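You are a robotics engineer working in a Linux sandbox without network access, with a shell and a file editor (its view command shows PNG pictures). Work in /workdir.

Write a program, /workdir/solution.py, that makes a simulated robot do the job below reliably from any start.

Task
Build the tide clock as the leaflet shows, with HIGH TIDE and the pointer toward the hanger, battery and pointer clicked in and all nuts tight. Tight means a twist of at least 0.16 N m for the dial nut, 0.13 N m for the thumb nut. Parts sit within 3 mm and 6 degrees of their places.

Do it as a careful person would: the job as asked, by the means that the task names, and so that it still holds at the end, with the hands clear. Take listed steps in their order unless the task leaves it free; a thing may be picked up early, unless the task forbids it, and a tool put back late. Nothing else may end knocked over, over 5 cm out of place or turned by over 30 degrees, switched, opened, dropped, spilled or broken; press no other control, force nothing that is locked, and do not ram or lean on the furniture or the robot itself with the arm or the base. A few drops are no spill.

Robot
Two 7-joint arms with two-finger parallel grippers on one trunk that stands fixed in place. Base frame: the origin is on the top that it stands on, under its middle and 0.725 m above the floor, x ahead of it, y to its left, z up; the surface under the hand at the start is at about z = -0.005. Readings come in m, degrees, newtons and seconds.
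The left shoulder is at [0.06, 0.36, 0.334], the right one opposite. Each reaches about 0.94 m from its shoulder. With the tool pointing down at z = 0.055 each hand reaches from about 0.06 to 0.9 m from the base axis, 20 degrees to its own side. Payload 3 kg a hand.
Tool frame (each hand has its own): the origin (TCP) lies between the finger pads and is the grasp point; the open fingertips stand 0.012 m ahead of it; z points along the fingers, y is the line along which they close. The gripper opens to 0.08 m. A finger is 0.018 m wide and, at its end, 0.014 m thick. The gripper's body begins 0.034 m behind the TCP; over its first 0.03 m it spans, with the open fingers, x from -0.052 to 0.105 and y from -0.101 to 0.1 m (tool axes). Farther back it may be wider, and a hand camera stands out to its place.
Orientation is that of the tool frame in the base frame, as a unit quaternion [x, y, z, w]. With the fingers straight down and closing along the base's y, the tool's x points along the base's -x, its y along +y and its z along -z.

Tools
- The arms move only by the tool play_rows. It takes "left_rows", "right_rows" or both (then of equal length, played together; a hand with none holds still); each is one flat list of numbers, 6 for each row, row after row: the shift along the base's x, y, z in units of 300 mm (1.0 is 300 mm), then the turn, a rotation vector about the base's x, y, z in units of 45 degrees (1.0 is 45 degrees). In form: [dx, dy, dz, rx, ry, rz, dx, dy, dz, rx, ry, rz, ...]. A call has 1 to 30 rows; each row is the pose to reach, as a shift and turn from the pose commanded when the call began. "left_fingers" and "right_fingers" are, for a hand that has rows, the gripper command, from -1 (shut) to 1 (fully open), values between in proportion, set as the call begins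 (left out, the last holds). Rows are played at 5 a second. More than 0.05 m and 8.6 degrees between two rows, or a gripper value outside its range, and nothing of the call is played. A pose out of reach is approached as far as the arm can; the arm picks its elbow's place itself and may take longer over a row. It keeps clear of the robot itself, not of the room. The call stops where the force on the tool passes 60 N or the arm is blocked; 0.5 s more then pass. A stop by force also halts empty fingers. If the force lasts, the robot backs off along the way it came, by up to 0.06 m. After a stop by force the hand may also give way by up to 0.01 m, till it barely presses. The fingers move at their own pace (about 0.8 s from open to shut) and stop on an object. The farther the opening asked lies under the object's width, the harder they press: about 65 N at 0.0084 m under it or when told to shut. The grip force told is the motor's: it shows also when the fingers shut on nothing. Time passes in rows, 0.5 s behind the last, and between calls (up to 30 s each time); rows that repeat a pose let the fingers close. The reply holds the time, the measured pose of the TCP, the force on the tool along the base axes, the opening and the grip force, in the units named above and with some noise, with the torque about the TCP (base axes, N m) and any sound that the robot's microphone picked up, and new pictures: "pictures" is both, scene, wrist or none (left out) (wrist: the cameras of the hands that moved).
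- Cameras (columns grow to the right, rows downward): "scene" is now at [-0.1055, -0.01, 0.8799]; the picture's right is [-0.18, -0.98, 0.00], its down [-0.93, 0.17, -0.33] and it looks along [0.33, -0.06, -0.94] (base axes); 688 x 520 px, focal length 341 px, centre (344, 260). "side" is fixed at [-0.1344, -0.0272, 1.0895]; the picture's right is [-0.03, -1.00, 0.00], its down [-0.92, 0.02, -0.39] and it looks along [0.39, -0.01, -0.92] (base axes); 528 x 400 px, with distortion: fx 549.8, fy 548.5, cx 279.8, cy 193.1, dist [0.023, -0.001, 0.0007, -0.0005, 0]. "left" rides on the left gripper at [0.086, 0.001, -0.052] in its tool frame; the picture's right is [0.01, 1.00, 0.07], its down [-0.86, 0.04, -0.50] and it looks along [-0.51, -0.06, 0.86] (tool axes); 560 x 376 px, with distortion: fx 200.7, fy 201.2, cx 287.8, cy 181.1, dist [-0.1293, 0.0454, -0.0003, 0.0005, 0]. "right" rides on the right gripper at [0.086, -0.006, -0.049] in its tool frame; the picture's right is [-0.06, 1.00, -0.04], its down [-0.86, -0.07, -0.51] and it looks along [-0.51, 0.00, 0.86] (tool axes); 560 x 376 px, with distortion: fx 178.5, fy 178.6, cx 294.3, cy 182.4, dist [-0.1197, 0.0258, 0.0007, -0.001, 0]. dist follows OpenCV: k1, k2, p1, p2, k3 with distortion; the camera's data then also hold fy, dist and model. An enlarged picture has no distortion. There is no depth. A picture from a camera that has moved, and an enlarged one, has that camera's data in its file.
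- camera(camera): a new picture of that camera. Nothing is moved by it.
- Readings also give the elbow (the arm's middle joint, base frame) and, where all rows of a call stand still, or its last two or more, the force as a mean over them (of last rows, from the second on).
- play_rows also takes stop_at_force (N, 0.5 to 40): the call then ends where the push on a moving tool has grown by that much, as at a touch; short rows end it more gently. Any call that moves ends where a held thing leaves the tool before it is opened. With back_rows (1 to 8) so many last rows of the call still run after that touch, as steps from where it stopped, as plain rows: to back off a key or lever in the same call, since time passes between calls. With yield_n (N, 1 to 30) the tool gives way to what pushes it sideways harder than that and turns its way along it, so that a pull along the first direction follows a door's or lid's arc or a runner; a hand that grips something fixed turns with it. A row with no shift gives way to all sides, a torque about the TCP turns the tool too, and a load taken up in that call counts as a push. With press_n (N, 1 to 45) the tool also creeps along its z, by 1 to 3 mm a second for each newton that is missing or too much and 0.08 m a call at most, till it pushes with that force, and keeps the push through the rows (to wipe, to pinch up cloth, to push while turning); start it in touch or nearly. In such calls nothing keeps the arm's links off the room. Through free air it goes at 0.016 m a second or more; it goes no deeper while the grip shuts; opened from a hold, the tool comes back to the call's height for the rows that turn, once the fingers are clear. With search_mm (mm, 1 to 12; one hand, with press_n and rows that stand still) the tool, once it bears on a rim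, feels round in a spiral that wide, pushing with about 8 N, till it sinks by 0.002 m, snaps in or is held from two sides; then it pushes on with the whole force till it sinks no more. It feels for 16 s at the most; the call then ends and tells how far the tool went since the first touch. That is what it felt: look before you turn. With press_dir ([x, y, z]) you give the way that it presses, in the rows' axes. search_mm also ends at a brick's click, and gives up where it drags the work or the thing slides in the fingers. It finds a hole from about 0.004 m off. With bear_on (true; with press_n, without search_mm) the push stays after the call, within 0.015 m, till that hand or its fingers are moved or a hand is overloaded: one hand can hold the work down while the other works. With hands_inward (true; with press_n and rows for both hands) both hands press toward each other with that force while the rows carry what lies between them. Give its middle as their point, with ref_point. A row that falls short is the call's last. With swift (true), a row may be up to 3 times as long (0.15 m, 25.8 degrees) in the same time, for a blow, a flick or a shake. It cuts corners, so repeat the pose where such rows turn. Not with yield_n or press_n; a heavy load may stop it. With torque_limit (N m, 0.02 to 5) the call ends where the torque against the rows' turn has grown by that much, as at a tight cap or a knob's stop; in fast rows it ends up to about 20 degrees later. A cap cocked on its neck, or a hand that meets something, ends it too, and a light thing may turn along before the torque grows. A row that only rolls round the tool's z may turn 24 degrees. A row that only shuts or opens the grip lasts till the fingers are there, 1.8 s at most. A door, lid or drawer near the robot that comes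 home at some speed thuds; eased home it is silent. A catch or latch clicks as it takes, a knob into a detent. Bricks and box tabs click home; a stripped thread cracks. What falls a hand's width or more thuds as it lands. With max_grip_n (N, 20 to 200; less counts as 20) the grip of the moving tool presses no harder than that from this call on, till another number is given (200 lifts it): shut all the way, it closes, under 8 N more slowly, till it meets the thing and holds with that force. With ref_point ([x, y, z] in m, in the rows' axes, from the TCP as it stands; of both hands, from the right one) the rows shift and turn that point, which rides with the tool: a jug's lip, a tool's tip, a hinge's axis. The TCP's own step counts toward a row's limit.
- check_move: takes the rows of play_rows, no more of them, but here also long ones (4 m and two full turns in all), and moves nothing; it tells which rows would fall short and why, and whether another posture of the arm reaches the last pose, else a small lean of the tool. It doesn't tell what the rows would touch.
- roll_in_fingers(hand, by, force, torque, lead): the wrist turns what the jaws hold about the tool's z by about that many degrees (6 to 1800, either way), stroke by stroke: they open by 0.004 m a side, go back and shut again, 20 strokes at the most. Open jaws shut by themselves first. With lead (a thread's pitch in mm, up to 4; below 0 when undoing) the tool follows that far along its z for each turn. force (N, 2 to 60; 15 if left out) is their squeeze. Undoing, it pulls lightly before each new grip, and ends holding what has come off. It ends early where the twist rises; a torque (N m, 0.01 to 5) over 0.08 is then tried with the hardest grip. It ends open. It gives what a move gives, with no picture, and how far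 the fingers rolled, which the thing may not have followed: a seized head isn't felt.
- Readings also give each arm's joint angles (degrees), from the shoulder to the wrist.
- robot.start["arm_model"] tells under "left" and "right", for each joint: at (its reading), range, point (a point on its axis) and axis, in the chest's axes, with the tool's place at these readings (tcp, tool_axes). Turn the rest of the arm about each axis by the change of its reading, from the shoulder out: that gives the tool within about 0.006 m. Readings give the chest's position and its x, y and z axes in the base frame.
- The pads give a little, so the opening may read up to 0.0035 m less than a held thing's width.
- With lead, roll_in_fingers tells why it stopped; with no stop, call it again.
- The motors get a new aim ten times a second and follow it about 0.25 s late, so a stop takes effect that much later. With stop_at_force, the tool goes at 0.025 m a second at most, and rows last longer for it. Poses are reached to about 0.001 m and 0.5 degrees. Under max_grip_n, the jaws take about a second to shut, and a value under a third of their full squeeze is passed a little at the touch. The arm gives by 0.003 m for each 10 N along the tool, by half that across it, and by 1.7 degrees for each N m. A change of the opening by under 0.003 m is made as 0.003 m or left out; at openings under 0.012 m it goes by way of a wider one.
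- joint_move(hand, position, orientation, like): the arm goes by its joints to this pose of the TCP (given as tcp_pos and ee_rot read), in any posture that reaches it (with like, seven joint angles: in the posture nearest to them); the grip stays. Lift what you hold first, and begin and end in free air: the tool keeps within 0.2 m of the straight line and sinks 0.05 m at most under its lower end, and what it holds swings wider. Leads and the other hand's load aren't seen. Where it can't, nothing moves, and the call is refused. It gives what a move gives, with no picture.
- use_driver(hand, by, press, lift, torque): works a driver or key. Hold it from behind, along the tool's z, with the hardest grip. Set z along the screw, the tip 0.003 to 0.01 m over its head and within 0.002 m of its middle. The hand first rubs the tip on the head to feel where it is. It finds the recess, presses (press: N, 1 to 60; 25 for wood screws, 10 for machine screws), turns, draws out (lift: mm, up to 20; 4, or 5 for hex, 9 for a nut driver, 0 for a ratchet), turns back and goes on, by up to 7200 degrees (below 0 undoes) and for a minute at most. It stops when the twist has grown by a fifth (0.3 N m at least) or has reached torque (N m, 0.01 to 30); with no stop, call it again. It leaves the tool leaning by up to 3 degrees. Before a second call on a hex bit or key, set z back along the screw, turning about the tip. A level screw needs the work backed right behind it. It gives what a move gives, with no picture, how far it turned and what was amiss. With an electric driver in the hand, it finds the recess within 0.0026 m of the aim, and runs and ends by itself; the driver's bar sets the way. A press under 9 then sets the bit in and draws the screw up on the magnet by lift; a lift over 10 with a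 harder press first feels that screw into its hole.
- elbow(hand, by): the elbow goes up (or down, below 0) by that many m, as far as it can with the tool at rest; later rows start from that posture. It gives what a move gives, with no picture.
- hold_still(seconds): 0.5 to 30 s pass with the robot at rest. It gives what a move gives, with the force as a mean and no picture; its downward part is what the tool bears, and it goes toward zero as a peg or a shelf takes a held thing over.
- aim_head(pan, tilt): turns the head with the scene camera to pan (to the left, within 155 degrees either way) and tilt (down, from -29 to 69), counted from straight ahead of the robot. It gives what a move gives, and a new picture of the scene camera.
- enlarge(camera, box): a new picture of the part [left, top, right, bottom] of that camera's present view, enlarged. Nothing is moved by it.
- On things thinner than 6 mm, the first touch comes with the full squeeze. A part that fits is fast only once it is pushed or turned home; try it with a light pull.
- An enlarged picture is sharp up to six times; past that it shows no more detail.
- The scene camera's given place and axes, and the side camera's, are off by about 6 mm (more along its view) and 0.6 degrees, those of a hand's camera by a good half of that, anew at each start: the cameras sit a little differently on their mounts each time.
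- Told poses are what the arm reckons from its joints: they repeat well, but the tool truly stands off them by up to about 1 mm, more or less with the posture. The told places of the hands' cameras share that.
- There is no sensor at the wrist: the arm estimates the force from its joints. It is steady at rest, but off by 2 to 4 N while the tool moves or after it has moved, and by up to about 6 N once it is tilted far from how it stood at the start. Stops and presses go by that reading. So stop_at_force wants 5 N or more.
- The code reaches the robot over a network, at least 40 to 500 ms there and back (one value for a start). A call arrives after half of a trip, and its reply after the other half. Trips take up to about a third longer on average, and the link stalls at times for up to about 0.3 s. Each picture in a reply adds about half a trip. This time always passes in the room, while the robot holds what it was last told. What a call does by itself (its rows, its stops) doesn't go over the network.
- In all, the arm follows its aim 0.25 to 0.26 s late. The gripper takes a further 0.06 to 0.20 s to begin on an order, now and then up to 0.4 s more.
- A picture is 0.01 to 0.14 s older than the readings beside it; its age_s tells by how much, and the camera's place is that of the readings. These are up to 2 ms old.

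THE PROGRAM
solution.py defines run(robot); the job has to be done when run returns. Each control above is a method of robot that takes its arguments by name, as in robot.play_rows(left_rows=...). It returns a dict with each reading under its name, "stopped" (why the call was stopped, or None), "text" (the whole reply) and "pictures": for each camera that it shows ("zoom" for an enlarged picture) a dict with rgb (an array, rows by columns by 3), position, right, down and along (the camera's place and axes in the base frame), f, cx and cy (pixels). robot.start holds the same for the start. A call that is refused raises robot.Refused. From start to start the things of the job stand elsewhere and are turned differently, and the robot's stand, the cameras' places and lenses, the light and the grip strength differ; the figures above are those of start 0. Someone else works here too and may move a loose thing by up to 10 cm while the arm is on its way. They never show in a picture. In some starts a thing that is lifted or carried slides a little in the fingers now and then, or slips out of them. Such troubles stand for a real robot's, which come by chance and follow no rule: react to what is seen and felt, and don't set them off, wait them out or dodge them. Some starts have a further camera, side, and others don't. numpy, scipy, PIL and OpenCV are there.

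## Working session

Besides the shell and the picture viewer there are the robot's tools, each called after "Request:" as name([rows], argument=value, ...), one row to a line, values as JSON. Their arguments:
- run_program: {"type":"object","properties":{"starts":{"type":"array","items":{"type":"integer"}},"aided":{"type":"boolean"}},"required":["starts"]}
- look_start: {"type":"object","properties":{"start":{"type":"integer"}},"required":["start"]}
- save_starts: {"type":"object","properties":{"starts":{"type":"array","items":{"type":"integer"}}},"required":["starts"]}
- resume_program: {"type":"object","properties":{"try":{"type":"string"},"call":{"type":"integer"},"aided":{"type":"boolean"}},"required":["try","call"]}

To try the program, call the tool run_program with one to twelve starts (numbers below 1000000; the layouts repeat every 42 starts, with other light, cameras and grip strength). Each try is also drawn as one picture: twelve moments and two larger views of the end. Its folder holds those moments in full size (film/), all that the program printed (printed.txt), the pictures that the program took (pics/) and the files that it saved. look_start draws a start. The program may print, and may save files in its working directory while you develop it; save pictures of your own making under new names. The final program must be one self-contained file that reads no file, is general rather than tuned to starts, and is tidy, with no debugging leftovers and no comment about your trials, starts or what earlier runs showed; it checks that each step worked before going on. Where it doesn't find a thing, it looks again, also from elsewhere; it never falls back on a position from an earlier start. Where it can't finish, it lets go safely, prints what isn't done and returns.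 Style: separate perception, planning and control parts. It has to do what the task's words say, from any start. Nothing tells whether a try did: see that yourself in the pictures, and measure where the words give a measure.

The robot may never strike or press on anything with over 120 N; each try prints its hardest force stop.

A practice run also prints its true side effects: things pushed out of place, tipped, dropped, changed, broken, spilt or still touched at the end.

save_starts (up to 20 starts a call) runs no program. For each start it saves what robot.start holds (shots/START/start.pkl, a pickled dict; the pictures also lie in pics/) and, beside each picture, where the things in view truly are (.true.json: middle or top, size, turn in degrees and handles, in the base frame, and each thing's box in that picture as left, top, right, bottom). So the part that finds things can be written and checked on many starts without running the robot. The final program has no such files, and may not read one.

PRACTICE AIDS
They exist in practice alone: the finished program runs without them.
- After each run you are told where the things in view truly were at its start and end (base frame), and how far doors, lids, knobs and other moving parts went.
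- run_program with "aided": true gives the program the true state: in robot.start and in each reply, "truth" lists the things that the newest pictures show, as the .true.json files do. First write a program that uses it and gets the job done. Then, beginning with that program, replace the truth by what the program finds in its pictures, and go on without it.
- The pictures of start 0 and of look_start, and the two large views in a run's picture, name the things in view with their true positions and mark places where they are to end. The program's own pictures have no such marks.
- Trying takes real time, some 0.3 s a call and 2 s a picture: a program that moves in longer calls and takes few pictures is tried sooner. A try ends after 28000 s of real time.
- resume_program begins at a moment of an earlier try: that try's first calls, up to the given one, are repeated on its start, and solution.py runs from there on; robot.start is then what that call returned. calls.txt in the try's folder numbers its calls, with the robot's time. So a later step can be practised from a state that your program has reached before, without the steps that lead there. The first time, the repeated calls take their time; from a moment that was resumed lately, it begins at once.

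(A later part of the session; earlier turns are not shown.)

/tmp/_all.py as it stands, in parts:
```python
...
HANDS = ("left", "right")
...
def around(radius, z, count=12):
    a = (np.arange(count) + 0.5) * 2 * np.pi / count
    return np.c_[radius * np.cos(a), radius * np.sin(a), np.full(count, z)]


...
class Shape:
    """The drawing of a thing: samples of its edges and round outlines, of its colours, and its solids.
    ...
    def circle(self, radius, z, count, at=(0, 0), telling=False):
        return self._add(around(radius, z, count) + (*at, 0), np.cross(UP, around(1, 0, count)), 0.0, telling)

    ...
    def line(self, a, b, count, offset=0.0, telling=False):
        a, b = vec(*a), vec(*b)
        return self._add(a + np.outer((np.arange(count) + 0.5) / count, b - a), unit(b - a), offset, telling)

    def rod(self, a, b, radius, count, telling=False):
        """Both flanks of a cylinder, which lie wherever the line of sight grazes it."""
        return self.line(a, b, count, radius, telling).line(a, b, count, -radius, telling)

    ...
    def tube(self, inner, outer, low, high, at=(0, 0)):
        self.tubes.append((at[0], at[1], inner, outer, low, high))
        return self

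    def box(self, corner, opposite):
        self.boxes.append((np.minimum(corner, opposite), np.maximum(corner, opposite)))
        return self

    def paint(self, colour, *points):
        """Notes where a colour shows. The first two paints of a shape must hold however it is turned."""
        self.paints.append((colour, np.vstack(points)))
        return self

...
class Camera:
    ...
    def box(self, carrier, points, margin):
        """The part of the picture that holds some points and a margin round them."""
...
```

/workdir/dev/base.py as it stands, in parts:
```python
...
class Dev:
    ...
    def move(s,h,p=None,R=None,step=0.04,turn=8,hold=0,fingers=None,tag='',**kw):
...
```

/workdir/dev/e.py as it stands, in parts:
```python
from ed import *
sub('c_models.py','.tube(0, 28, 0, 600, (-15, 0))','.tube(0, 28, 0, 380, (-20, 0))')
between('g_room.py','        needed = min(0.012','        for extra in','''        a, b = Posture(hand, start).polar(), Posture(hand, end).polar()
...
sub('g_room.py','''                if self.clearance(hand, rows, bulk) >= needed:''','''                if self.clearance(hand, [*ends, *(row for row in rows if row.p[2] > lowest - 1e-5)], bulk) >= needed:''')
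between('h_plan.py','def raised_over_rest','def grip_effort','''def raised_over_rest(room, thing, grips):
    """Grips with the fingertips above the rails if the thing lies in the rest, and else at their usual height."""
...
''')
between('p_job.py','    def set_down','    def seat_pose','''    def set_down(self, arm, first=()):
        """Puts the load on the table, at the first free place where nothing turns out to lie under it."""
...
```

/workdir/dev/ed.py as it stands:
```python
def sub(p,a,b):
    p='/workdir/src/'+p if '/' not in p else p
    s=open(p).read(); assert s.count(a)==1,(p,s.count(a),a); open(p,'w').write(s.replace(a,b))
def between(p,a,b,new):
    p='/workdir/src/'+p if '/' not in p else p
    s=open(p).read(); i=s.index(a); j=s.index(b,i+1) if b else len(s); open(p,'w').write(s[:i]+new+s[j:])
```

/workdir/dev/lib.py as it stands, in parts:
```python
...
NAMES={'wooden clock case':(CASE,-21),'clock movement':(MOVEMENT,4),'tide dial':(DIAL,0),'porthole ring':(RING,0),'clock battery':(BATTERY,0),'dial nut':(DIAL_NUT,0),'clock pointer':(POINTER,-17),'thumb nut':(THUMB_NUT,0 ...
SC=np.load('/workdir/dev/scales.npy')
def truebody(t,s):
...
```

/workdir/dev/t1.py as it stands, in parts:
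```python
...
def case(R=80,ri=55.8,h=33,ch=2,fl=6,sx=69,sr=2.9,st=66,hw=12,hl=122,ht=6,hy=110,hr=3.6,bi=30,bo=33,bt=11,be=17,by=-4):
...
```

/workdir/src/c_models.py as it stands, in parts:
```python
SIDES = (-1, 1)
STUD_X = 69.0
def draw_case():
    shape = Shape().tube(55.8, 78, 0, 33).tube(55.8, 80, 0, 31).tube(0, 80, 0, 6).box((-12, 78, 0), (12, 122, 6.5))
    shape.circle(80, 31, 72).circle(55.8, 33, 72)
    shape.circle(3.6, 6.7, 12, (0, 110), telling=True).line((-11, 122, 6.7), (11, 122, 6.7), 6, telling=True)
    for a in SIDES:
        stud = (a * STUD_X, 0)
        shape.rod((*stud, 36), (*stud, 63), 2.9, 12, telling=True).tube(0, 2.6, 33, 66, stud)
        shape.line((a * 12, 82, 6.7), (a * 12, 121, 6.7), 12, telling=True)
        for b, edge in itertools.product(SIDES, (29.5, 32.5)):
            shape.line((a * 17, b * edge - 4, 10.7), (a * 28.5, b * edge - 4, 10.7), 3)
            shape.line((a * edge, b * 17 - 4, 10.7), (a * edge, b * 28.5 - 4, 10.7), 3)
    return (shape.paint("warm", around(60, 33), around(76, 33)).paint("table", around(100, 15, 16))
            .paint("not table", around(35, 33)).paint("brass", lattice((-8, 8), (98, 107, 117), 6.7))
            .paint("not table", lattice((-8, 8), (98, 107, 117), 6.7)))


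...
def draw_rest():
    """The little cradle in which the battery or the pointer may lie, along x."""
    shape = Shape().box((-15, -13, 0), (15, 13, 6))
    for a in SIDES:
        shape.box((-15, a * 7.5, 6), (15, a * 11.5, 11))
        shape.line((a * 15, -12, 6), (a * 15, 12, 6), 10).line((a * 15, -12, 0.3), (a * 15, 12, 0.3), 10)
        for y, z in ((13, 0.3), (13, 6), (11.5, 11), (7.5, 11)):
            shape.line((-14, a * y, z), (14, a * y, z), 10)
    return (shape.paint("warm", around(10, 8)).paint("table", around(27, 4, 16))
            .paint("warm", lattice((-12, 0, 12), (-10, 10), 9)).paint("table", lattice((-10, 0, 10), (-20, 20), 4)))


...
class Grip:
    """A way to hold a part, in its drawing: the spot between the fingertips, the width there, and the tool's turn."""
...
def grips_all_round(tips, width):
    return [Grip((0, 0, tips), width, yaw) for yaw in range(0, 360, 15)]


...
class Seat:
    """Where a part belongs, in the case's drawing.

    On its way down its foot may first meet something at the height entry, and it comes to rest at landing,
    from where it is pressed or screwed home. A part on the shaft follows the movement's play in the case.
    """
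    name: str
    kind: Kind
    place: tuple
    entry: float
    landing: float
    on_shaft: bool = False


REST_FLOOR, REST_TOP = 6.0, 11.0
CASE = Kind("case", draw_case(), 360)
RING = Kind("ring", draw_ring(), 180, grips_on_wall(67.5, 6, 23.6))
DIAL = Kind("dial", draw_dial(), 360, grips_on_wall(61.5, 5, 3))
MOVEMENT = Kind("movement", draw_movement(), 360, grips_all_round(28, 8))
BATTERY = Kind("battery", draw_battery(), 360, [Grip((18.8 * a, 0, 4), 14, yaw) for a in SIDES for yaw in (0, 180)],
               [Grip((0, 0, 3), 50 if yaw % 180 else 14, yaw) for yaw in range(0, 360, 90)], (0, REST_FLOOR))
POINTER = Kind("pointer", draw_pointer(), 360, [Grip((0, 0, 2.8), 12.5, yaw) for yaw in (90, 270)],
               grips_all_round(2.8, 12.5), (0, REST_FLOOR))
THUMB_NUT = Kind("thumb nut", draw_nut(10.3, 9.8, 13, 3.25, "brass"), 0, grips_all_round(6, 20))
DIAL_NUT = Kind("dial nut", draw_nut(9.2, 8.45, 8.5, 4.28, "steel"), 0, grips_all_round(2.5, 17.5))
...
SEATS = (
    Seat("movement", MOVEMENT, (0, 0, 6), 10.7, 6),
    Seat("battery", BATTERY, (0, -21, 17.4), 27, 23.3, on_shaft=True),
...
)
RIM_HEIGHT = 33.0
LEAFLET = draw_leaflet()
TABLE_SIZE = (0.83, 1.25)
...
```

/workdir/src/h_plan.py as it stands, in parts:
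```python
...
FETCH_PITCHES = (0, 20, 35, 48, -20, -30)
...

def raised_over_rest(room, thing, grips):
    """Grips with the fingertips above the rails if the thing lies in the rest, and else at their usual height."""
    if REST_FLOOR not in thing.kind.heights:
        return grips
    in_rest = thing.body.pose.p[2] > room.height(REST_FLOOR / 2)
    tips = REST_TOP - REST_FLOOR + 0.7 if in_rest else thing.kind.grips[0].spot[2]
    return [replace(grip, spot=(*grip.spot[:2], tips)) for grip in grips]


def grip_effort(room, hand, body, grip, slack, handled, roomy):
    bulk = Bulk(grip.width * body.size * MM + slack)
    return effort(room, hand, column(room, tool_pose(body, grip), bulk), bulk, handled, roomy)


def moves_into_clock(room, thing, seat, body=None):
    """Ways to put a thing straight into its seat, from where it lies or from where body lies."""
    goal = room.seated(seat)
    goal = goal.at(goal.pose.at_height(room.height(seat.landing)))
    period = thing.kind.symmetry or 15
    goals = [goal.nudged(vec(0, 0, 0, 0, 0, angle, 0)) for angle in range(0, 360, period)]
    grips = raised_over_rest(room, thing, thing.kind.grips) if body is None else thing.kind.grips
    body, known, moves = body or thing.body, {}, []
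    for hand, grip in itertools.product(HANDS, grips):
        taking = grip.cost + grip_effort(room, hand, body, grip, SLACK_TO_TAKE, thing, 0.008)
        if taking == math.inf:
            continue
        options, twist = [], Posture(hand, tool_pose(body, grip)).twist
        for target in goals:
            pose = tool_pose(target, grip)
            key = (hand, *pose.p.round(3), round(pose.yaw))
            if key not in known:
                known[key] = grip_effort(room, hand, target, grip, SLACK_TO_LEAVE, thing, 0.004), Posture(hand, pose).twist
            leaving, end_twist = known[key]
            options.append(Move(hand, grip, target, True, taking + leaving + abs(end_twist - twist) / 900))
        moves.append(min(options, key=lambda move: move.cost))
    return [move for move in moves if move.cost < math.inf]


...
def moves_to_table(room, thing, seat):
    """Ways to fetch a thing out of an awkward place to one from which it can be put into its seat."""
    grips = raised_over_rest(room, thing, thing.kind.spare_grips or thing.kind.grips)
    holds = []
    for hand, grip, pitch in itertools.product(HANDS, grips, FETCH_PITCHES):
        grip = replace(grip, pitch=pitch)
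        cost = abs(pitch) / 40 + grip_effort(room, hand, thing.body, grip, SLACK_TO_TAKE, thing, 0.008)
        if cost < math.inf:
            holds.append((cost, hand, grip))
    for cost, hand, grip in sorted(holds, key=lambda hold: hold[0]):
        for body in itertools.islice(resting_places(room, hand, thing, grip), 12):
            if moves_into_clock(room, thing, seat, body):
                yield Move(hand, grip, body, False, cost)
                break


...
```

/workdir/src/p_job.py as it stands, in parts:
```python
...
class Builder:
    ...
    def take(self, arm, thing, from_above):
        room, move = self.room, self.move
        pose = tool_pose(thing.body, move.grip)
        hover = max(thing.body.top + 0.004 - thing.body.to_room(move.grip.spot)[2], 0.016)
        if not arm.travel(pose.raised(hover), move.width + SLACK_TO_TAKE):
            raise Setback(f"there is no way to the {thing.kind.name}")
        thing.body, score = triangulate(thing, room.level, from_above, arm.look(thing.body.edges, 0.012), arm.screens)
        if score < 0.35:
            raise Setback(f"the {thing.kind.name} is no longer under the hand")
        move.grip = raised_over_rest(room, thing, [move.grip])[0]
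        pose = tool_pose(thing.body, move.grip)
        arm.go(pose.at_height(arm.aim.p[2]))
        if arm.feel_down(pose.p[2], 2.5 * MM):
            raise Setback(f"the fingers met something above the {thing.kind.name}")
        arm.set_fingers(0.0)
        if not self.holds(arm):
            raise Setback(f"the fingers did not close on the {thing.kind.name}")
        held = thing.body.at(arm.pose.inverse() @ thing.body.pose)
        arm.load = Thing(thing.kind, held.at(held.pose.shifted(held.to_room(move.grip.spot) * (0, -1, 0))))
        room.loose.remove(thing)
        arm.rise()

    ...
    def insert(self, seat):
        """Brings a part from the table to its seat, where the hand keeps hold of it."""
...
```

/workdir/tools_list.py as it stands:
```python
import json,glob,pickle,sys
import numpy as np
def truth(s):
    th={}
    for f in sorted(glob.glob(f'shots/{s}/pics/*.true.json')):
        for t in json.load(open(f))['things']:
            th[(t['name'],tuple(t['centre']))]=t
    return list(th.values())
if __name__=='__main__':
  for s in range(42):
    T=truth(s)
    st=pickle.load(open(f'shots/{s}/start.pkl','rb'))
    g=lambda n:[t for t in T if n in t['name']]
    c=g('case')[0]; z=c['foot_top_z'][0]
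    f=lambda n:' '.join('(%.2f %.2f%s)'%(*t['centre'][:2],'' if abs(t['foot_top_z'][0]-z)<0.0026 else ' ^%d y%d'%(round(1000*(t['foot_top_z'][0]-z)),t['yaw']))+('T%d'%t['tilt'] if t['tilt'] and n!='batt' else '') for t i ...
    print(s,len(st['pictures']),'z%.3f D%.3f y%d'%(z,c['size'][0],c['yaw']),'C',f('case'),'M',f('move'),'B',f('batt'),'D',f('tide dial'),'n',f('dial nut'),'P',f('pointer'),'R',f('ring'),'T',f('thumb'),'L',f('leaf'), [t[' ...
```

```bash
cd /workdir && cp -r src /tmp/src_before_ctx && cat > /tmp/e1.py <<'EOF'
import sys; sys.path.insert(0,'/workdir/dev')
from ed import *
M='c_models.py'
sub(M,"shape.rod((*stud, 36), (*stud, 63), 2.9, 12, telling=True).tube(0, 2.6, 33, 66, stud)",
      "shape.rod((*stud, 36), (*stud, 64), 2.95, 14, telling=True).circle(2.05, 66, 10, stud).tube(0, 2.6, 33, 65.5, stud)")
between(M,'''    shape = Shape().box((-15, -13, 0), (15, 13, 6))''','''    return (shape.paint("warm", around(10, 8))''','''    shape = Shape().box((-14, -15, 0), (14, 15, 6))
    for a in SIDES:
        shape.box((-14, a * 6.7, 6), (14, a * 12, 9))
        shape.line((a * 14, -14, 6), (a * 14, 14, 6), 10).line((a * 14, -14, 0.3), (a * 14, 14, 0.3), 10)
        for y, z in ((15, 0.3), (15, 6), (12, 9), (6.7, 9)):
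            shape.line((-13, a * y, z), (13, a * y, z), 10)
''')
between(M,'''    On its way down its foot may first''','''REST_FLOOR, REST_TOP''','''    On its way down its foot may first meet something at the height entry. Below the height inside it has found
    its way in, and it comes to rest at about landing, from where it is pressed or screwed home.
    A part on the shaft follows the movement's play in the case.
    """
    name: str
    kind: Kind
    place: tuple
    entry: float
    inside: float
    landing: float
    on_shaft: bool = False


''')
sub(M,"REST_FLOOR, REST_TOP = 6.0, 11.0","REST_FLOOR = 6.0")
sub(M,"[Grip((0, 0, 3), 50 if","[Grip((0, 0, 4), 50 if")
sub(M,"[Grip((0, 0, 2.8), 12.5, yaw) for yaw in (90, 270)]","[Grip((0, 0, 4), 12.5, yaw) for yaw in (90, 270)]")
sub(M,"grips_all_round(2.8, 12.5)","grips_all_round(4, 12.5)")
between(M,'''    Seat("movement"''',''')
RIM_HEIGHT''','''    Seat("movement", MOVEMENT, (0, 0, 6), 10.7, 8.7, 6.5),
    Seat("battery", BATTERY, (0, -21, 17.4), 27, 25, 22, on_shaft=True),
    Seat("dial", DIAL, (0, 0, 33), 54, 38, 33, on_shaft=True),
    Seat("dial nut", DIAL_NUT, (0, 0, 36), 54, 47, 41.5, on_shaft=True),
    Seat("pointer", POINTER, (0, 0, 46.2), 54, 51, 47, on_shaft=True),
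    Seat("ring", RING, (0, 0, 34), 66, 39, 34),
    Seat("first thumb nut", THUMB_NUT, (STUD_X, 0, 53), 66, 64.5, 58.5),
    Seat("second thumb nut", THUMB_NUT, (-STUD_X, 0, 53), 66, 64.5, 58.5),
''')
H='h_plan.py'
between(H,"def raised_over_rest","def grip_effort","")
sub(H,'''    grips = raised_over_rest(room, thing, thing.kind.grips) if body is None else thing.kind.grips
''','')
sub(H,"for hand, grip in itertools.product(HANDS, grips):","for hand, grip in itertools.product(HANDS, thing.kind.grips):")
sub(H,'''    grips = raised_over_rest(room, thing, thing.kind.spare_grips or thing.kind.grips)
''','')
sub(H,"itertools.product(HANDS, grips, FETCH_PITCHES)","itertools.product(HANDS, thing.kind.spare_grips or thing.kind.grips, FETCH_PITCHES)")
sub('p_job.py','''        move.grip = raised_over_rest(room, thing, [move.grip])[0]
''','')
EOF
python /tmp/e1.py; grep -n "landed at" runs/02[78]_start*/log.txt | cut -c1-120; cat dev/st.py dev/lib.py | cut -c1-220
```

```text
runs/027_start11/log.txt:92: 57   90   landed at 6.54 off [0.0 0.2 0.6]
runs/027_start12/log.txt:92: 57  105   landed at 6.14 off [0.2 -0.6 0.1]
runs/027_start12/log.txt:170:106  189   landed at 22.46 off [0.3 1.0 5.0]
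runs/027_start12/log.txt:227:142  245   landed at 32.96 off [0.1 0.3 1.0]
runs/028_start11/log.txt:92: 57   90   landed at 7.04 off [0.4 0.5 1.1]
runs/028_start11/log.txt:169:105  164   landed at 20.54 off [0.4 -0.9 3.4]
runs/028_start11/log.txt:254:168  245   landed at 33.33 off [-0.7 -0.6 1.4]
runs/028_start11/log.txt:440:316  415   landed at 42.47 off [1.8 -0.4 8.0]
runs/028_start12/log.txt:92: 57  107   landed at 6.18 off [0.2 0.0 0.2]
runs/028_start12/log.txt:170:106  192   landed at 23.40 off [-0.1 0.7 5.9]
runs/028_start12/log.txt:225:140  245   landed at 32.93 off [-0.7 0.7 0.9]
runs/028_start12/log.txt:272:169  297   landed at 41.69 off [0.3 -0.9 6.6]
runs/028_start12/log.txt:472:273  492   landed at 47.81 off [0.3 -0.3 2.0]
runs/028_start12/log.txt:540:319  557   landed at 34.51 off [0.6 0.1 1.5]
runs/028_start12/log.txt:644:385  650   landed at 58.16 off [-0.6 0.2 6.1]
runs/028_start2/log.txt:133: 77  107   landed at 6.34 off [0.1 -0.1 0.3]
runs/028_start2/log.txt:179:104  136   landed at 22.64 off [0.5 0.2 5.1]
runs/028_start2/log.txt:315:181  234   landed at 32.94 off [0.1 0.4 0.9]
runs/028_start2/log.txt:393:231  301   landed at 40.71 off [0.3 -0.5 5.6]
runs/028_start2/log.txt:513:288  390   landed at 45.62 off [0.1 0.4 -0.2]
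runs/028_start2/log.txt:591:346  458   landed at 35.39 off [0.1 2.7 2.3]
runs/028_start2/log.txt:699:428  543   landed at 57.99 off [0.7 1.7 5.9]
runs/028_start2/log.txt:761:468  586   landed at 59.20 off [-0.4 0.6 7.1]
runs/028_start3/log.txt:123: 80  122   landed at 6.57 off [0.0 0.1 0.6]
runs/028_start3/log.txt:167:105  154   landed at 22.43 off [-0.4 0.3 5.2]
runs/028_start3/log.txt:222:139  202   landed at 33.11 off [0.4 0.5 1.2]
from lib import *
def consts():
    G=globals(); C={'robot':None}
    for k,o in G.items():
        if isinstance(o,type): C[k]=o
    for k in (CASE,*KINDS): C['kind '+k.name]=k; C['shape '+k.name]=k.shape
    for s in SEATS: C['seat '+s.name]=s
    return C
def restore(run,n):
    C=consts()
    class U(pickle.Unpickler):
        def persistent_load(s,k): return C[k]
    return U(open(f'/workdir/runs/{run}/state_{n}.pkl','rb')).load()
def pics(run):
    """my call number -> (camera, file)"""
    ns=[(int(l.split()[0]),l.split()[-1]) for l in open(f'/workdir/runs/{run}/log.txt') if '. enlarge' in l]
    fs=sorted(glob.glob(f'/workdir/runs/{run}/pics/*zoom.png'),key=lambda f:int(os.path.basename(f).split('_')[0]))
    assert len(ns)==len(fs),(len(ns),len(fs))
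    return {n:(c,f) for (n,c),f in zip(ns,fs)}
def getview(run,n,B):
    c,f=pics(run)[n]; cam=B.lookout.head if c=='scene' else B.arms[c].camera
    v=View(loadpic(f),cam.error); v.n=n
    v.tool=v.told@cam.mount.inverse(); v.screens=[]
    if c!='scene':
        w=[float(l.split(' w')[1].split()[0]) for l in open(f'/workdir/runs/{run}/log.txt') if ' Tz ' in l and int(l.split()[0])<n and l.split()[4]==c[0]][-1]
        v.screens=[Body(draw_fingers(round(w)),v.tool)]
    return v
def truths(run,n,s):
    T=pickle.load(open(f'/workdir/runs/{run}/truth.pkl','rb'))[n]
    return [truebody(t,s) for t in T if t['name'] in NAMES]
import glob,json,sys,os
_src=''.join(open(f).read() for f in sorted(glob.glob('/workdir/src/*.py')))
open('/tmp/_all.py','w').write(_src)
exec(compile(_src,'/tmp/_all.py','exec'))
from PIL import Image
np.set_printoptions(precision=4,suppress=True,linewidth=160)
def loadpic(f):
    p=json.load(open(f.replace('.png','.json'))); p['rgb']=np.array(Image.open(f).convert('RGB')); return p
def LV(run,n,err=np.zeros(6)):
    return View(loadpic(glob.glob(f'/workdir/runs/{run:03d}_*/pics/{n:03d}_zoom.png')[0]),err)
def overlay(body,view,screens=(),k=2,reach=0.3,crop=True):
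    im=cv2.resize(view.rgb,None,fx=k,fy=k,interpolation=cv2.INTER_CUBIC)
    P=[]
    for b in (body if isinstance(body,list) else [body]):
        t=Trace(b,view,screens)
        if not len(t.index): continue
        o,w=t.nearest_edges(reach*MM)
        for p,q in zip(t.pixels,w):
            c=((p+0.5)*k-0.5); P.append(c)
            cv2.circle(im,(int(c[0]*16),int(c[1]*16)),20,(0,255,0) if q>0.4 else (255,0,255),-1,cv2.LINE_AA,4)
    if crop and P:
        P=np.array(P);a=np.maximum(P.min(0)-30,0).astype(int);b=(P.max(0)+30).astype(int)
        im=im[a[1]:b[1],a[0]:b[0]]
    return im
def sheet(ims,out='/tmp/m1.png',cols=3,cell=(560,420),labels=None):
    rows=(len(ims)+cols-1)//cols
    M=np.zeros((rows*cell[1],cols*cell[0],3),np.uint8)
    for i,im in enumerate(ims):
        f=min(cell[0]/im.shape[1],cell[1]/im.shape[0]); im=cv2.resize(im,(int(im.shape[1]*f),int(im.shape[0]*f)),interpolation=cv2.INTER_AREA if f<1 else cv2.INTER_CUBIC)
        if labels: cv2.putText(im,str(labels[i]),(3,14),0,0.5,(255,255,0),1,cv2.LINE_AA)
        y,x=(i//cols)*cell[1],(i%cols)*cell[0]; M[y:y+im.shape[0],x:x+im.shape[1]]=im
    Image.fromarray(M).save(out)
def refine_shape(make,params,sets,fixed=(),reach=(0.8,0.5,0.4,0.3,0.3),free=freedom(0.01,0.003,0,5),prior=1.0):
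    """sets: list of [body, views, screens]; solves the drawing's dimensions together with the poses"""
    from scipy.optimize import least_squares
    names=[k for k in params if k not in fixed]; params=dict(params); p0=dict(params)
    act=np.flatnonzero(free)
    for r in reach:
        sh=make(**params); obs=[]
        for i,S in enumerate(sets):
            S[0]=Body(sh,S[0].pose,S[0].size)
            for v in S[1]:
                t=Trace(S[0],v,S[2] if len(S)>2 else ())
                if not len(t.index): continue
                o,w=t.nearest_edges(r*MM); obs.append((i,t,o,w))
        def unpack(x):
            P=dict(params); P.update({k:params[k]+x[j] for j,k in enumerate(names)})
            sh=make(**P); B=[]
            for i,S in enumerate(sets):
                st=np.zeros(7); st[act]=x[len(names)+i*len(act):][:len(act)]*free[act]*0.1
                B.append(Body(sh,S[0].pose,S[0].size).nudged(st))
            return P,B
        def res(x):
            P,B=unpack(x); out=[np.array([(P[k]-p0[k])/prior for k in names]),x[len(names):]*0.1]
            for i,t,o,w in obs:
                b=B[i]; px=t.view.project(b.to_room(b.shape.outline(b.to_drawing(t.view.pose.p))[t.index]))
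                out.append((((px-t.pixels)*t.across).sum(1)-o)*np.sqrt(w))
            return np.concatenate(out)
        sol=least_squares(res,np.zeros(len(names)+len(sets)*len(act)),loss='soft_l1',f_scale=0.5,max_nfev=8,diff_step=None)
        params,B=unpack(sol.x)
        for S,b in zip(sets,B): S[0]=b
    print({k:round(float(v),2) for k,v in params.items()},'trust %.2f'%np.concatenate([o[3] for o in obs]).mean(),'rms %.2f'%np.sqrt(np.mean(sol.fun**2)))
    return params
import pickle
NAMES={'wooden clock case':(CASE,-21),'clock movement':(MOVEMENT,4),'tide dial':(DIAL,0),'porthole ring':(RING,0),'clock battery':(BATTERY,0),'dial nut':(DIAL_NUT,0),'clock pointer':(POINTER,-17),'thumb nut':(THUMB_NUT,0
SC=np.load('/workdir/dev/scales.npy')
def truebody(t,s):
    k,o=NAMES[t['name']]; p=vec(*t['centre'])+heading(t['yaw']+90)*o*s*MM
    p[2]=t['centre'][2]-0.007*s if k is BATTERY else t['foot_top_z'][0]
    return k,Body(k.shape,Pose.upright(p,t['yaw']),s)
def zooms(d): return [View(loadpic(f),np.zeros(6)) for f in sorted(glob.glob(d+'/pics/*zoom.png'))]
```

```bash
cd /workdir && ls runs | tr '\n' ' '; du -sh runs; df -h /workdir | tail -1; for f in dev/t7.py dev/t8.py dev/t9.py dev/tp.py; do echo "== $f"; cut -c1-200 $f | head -32; done
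```

```text
004_start2 005_start2 006_start6 008_start6 009_start2 010_start2 011_start2 012_start2 013_start2 014_start2 015_start2 016_start2 017_start2 018_start2 019_start2 020_start2 021_start4 022_start0 022_start1 022_start23 022_start26 022_start32 022_start5 023_start7 024_start2 025_start11 025_start12 025_start2 025_start3 026_start11 026_start2 026_start3 027_start11 027_start12 027_start2 027_start3 028_start11 028_start12 028_start2 028_start3 029_start2 550M	runs
/dev/vda        252G  2.2G   79G   3% /
== dev/t7.py
from lib import *
import time
for d in sorted(glob.glob('/workdir/runs/022_*')):
    if not os.path.exists(d+'/truth.pkl'): continue
    s=SC[int(d.split('start')[1])%42]; TT=pickle.load(open(d+'/truth.pkl','rb')); T=[truebody(t,s) for t in TT if 'leaf' not in t['name']]
    lf=[t for t in TT if 'leaf' in t['name']][0]
    v=View(loadpic(sorted(glob.glob(d+'/pics/*scene.png'))[-1]),np.zeros(6)); table=find_table(v,-0.005)
    allp=table.pose.apply(lattice(np.arange(-.42,.42,.003),np.arange(-.63,.63,.003),0))
    tone=main_tone(tones(v.sample(v.project(allp[::37]))))
    L=find_leaflet(Colours(v,tone,[TRUNK]),table); print(d,'leaflet',L.pose.p[:2]-lf['centre'][:2],'%.1f %.3f'%(L.pose.yaw-lf['yaw'],L.size-lf['size'][0]/.42))
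    for i,v in enumerate(zooms(d)):
        t0=time.time(); P=allp[v.shows(v.project(allp))]
        c=Colours(v,main_tone(tones(v.sample(v.project(P[::11])))),[TRUNK,L]); out=[]
        for k in KINDS:
            S=spot(k,c,P,s); 
            for kk,b in T:
                if kk is k and v.shows(v.project(b.pose.p),10):
                    m=[x for x in S if flat_distance(x.body.pose.p,b.pose.p)<0.03]
                    out.append('%s %s'%(k.name,'%.2f/%d'%(m[0].score,wrap(m[0].body.pose.yaw-b.pose.yaw,k.symmetry or 1)) if m else 'MISS')); S=[x for x in S if x not in m]
            out+=['?%s %.2f'%(k.name,x.score) for x in S[:1] if x.score>0.5]
        print(i,'%.1fs'%(time.time()-t0),'; '.join(sorted(out,key=lambda x:x[0]=='?')))
== dev/t8.py
from lib import *
ims=[];lab=[]
for st,i,k in [(0,1,MOVEMENT),(0,4,RING),(0,5,MOVEMENT),(1,0,MOVEMENT),(1,0,BATTERY),(26,0,BATTERY),(26,0,MOVEMENT),(26,2,THUMB_NUT),(26,8,MOVEMENT),(32,5,MOVEMENT),(5,6,POINTER),(32,8,BATTERY)]:
    d=f'/workdir/runs/022_start{st}'; s=SC[st]; T=[truebody(t,s) for t in pickle.load(open(d+'/truth.pkl','rb')) if 'leaf' not in t['name']]
    v=View(loadpic(sorted(glob.glob(d+'/pics/*scene.png'))[-1]),np.zeros(6)); table=find_table(v,-0.005)
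    allp=table.pose.apply(lattice(np.arange(-.42,.42,.003),np.arange(-.63,.63,.003),0))
    v=zooms(d)[i]; P=allp[v.shows(v.project(allp))]; c=Colours(v,main_tone(tones(v.sample(v.project(P[::11])))),[TRUNK])
    b=[b for kk,b in T if kk is k][0]
    x=examine(k,c,b.pose.p,s); S=spot(k,c,patch(b.pose.p,0.03,0.003),s); x=S[0] if S else x
    print(st,i,k.name,len(S),'%.2f'%x.score,[(p[0],round(float(c.match([p],x.body.pose.p[None],x.body.pose.yaw,s)[0]),2)) for p in k.shape.paints])
    ims.append(overlay(x.body,v,[TRUNK],k=5,reach=0.5)); lab.append((st,i))
sheet(ims,cols=4,cell=(420,340),labels=lab)
== dev/t9.py
from lib import *
os.chdir('/workdir'); sys.path.insert(0,'.')
from tools_list import truth
CAM=vec(.003,.003,.004,.4,.4,.4)
V=[LV(6,n) for n in(4,7,10,12)]
F=fit(Body(CASE.shape,Pose.upright((0.3435,0.1085,-0.008),-89),1.0),V,freedom(0.01,0.0003,0,3),reach=(4,3,2,1.5,1,0.6,0.4),camera=(vec(0,0,-.003,0,0,0),CAM))
E=F.camera_error; print(E,F.score())
T=[truebody(t,1.0) for t in truth(6) if 'leaf' not in t['name']]
W=[LV(6,n,E) for n in(14,17,19,22,24,27,29,32,34,38,40,43,45,47,50,52,55)]
def views(b): return [v for v in W if np.linalg.norm(v.project(b.pose.p)-(280,188))<130]
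if __name__=='__main__':
  ims=[]
  def bat(r=7,x0=-25.2,x1=11,x2=24,x3=25.2,rb=2.6):
    shape = Shape().rod((-24, 0, 7), (23, 0, 7), r, 24).hoop(rb, (x3, 0, 7), 10)
    for x in (x0,x1,x2): shape.hoop(r, (x, 0, 7), 28)
    for wide, high in ((6.3, 2.5), (4.8, 4.8), (2.5, 6.3)): shape.box((-24.8, -wide, 7 - high), (23.5, wide, 7 + high))
    return shape
  def poi(R=6.5,zc=6.5,rb=6.5,bw=3,zb=1.7,tip=52,tail=18,sh=35.7,tw=4,tn=2.7,z0=0.1):
    s=Shape().tube(0,6.2,0,7.5).tube(0,5,0,10).box((-2.7,-17.7,0.2),(2.7,36,1.5)).box((-0.3,36,.2),(0.3,50,1.5)).rod((0,0,1),(0,0,6),R,8).circle(R,0.3,24)
    s._add(np.tile(vec(0,0,zc),(32,1)),around(1,0,32),rb,'')
    s.line((-3,-tail,zb),(3,-tail,zb),5)
    for a in SIDES: s.line((a*bw,8,zb),(a*bw,sh,zb),14).line((a*bw,sh,1),(0,tip,1),10).line((a*tn,-7,zb),(a*tw,-tail,zb),6)
    return s
  import inspect
  for k,b in T:
    if k in(BATTERY,POINTER):
        V=views(b); b=fit(search(b,V[0],0.003),V,freedom(.01,.001,0,3)).body; f=bat if k is BATTERY else poi
        S=[[b,V]]; refine_shape(f,{k:v.default for k,v in inspect.signature(f).parameters.items()},S,free=freedom(.01,.0005,0,3))
        ims+=[overlay(S[0][0],v) for v in V]
  sheet(ims,cols=3,cell=(560,380))
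== dev/tp.py
from lib import *
import time
os.chdir('/workdir'); sys.path.insert(0,'.')
from tools_list import truth
def mkroom(s):
    st=pickle.load(open(f'shots/{s}/start.pkl','rb')); TT=truth(s)
    T=[Thing(*truebody(t,SC[s])) for t in TT if 'leaf' not in t['name']]
    c=[t for t in T if t.kind is CASE][0]; z=c.body.pose.p[2]
    for k,p in {0:(.129,-.449),32:(.152,-.492)}.items():
        if k==s: T.append(Thing(DIAL_NUT,Body(DIAL_NUT.shape,Pose.upright((*p,z)),SC[s])))
    room=Room(find_table(View(st['pictures']['scene'],np.zeros(6)),z)); room.size=SC[s]
    lf=[t for t in TT if 'leaf' in t['name']][0]
    room.leaflet=Body(LEAFLET,Pose.upright((*lf['centre'][:2],z),lf['yaw']),lf['size'][0]/0.42)
    room.clock=c; room.loose=[t for t in T if t is not c]; return room
if __name__=='__main__':
  for s in map(int,sys.argv[1:]) if sys.argv[1:] else range(42):
    room=mkroom(s); out=[]; t0=time.time()
    for seat in SEATS:
        th=[t for t in room.loose if t.kind is seat.kind]
        if th:
            M=sorted(moves_into_clock(room,th[0],seat),key=lambda m:m.cost); tag=seat.name[:2] if seat.kind is not DIAL_NUT else 'nut'
            txt='%s%.1f'%(M[0].hand[0],M[0].cost) if M else '-'
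            if not M or M[0].cost>3:
                m=next(moves_to_table(room,th[0],seat),None); txt+='[%s p%d %.1f]'%(m.hand[0],m.grip.pitch,m.cost) if m else '[NONE]'
            room.loose.remove(th[0])
        room.build_in(seat,room.seated(seat))
        if seat.kind in(DIAL_NUT,THUMB_NUT):
            b=room.seated(seat); p=b.pose.at_height(b.top+.006).p; r=[np.ptp(stroke_range(room,h,p,0.03)) for h in HANDS]
            if min(r)<270: txt+='(%d,%d)'%tuple(r)
        out.append(tag+':'+txt)
    print(s,' '.join(out),'%.0fs'%(time.time()-t0))
```

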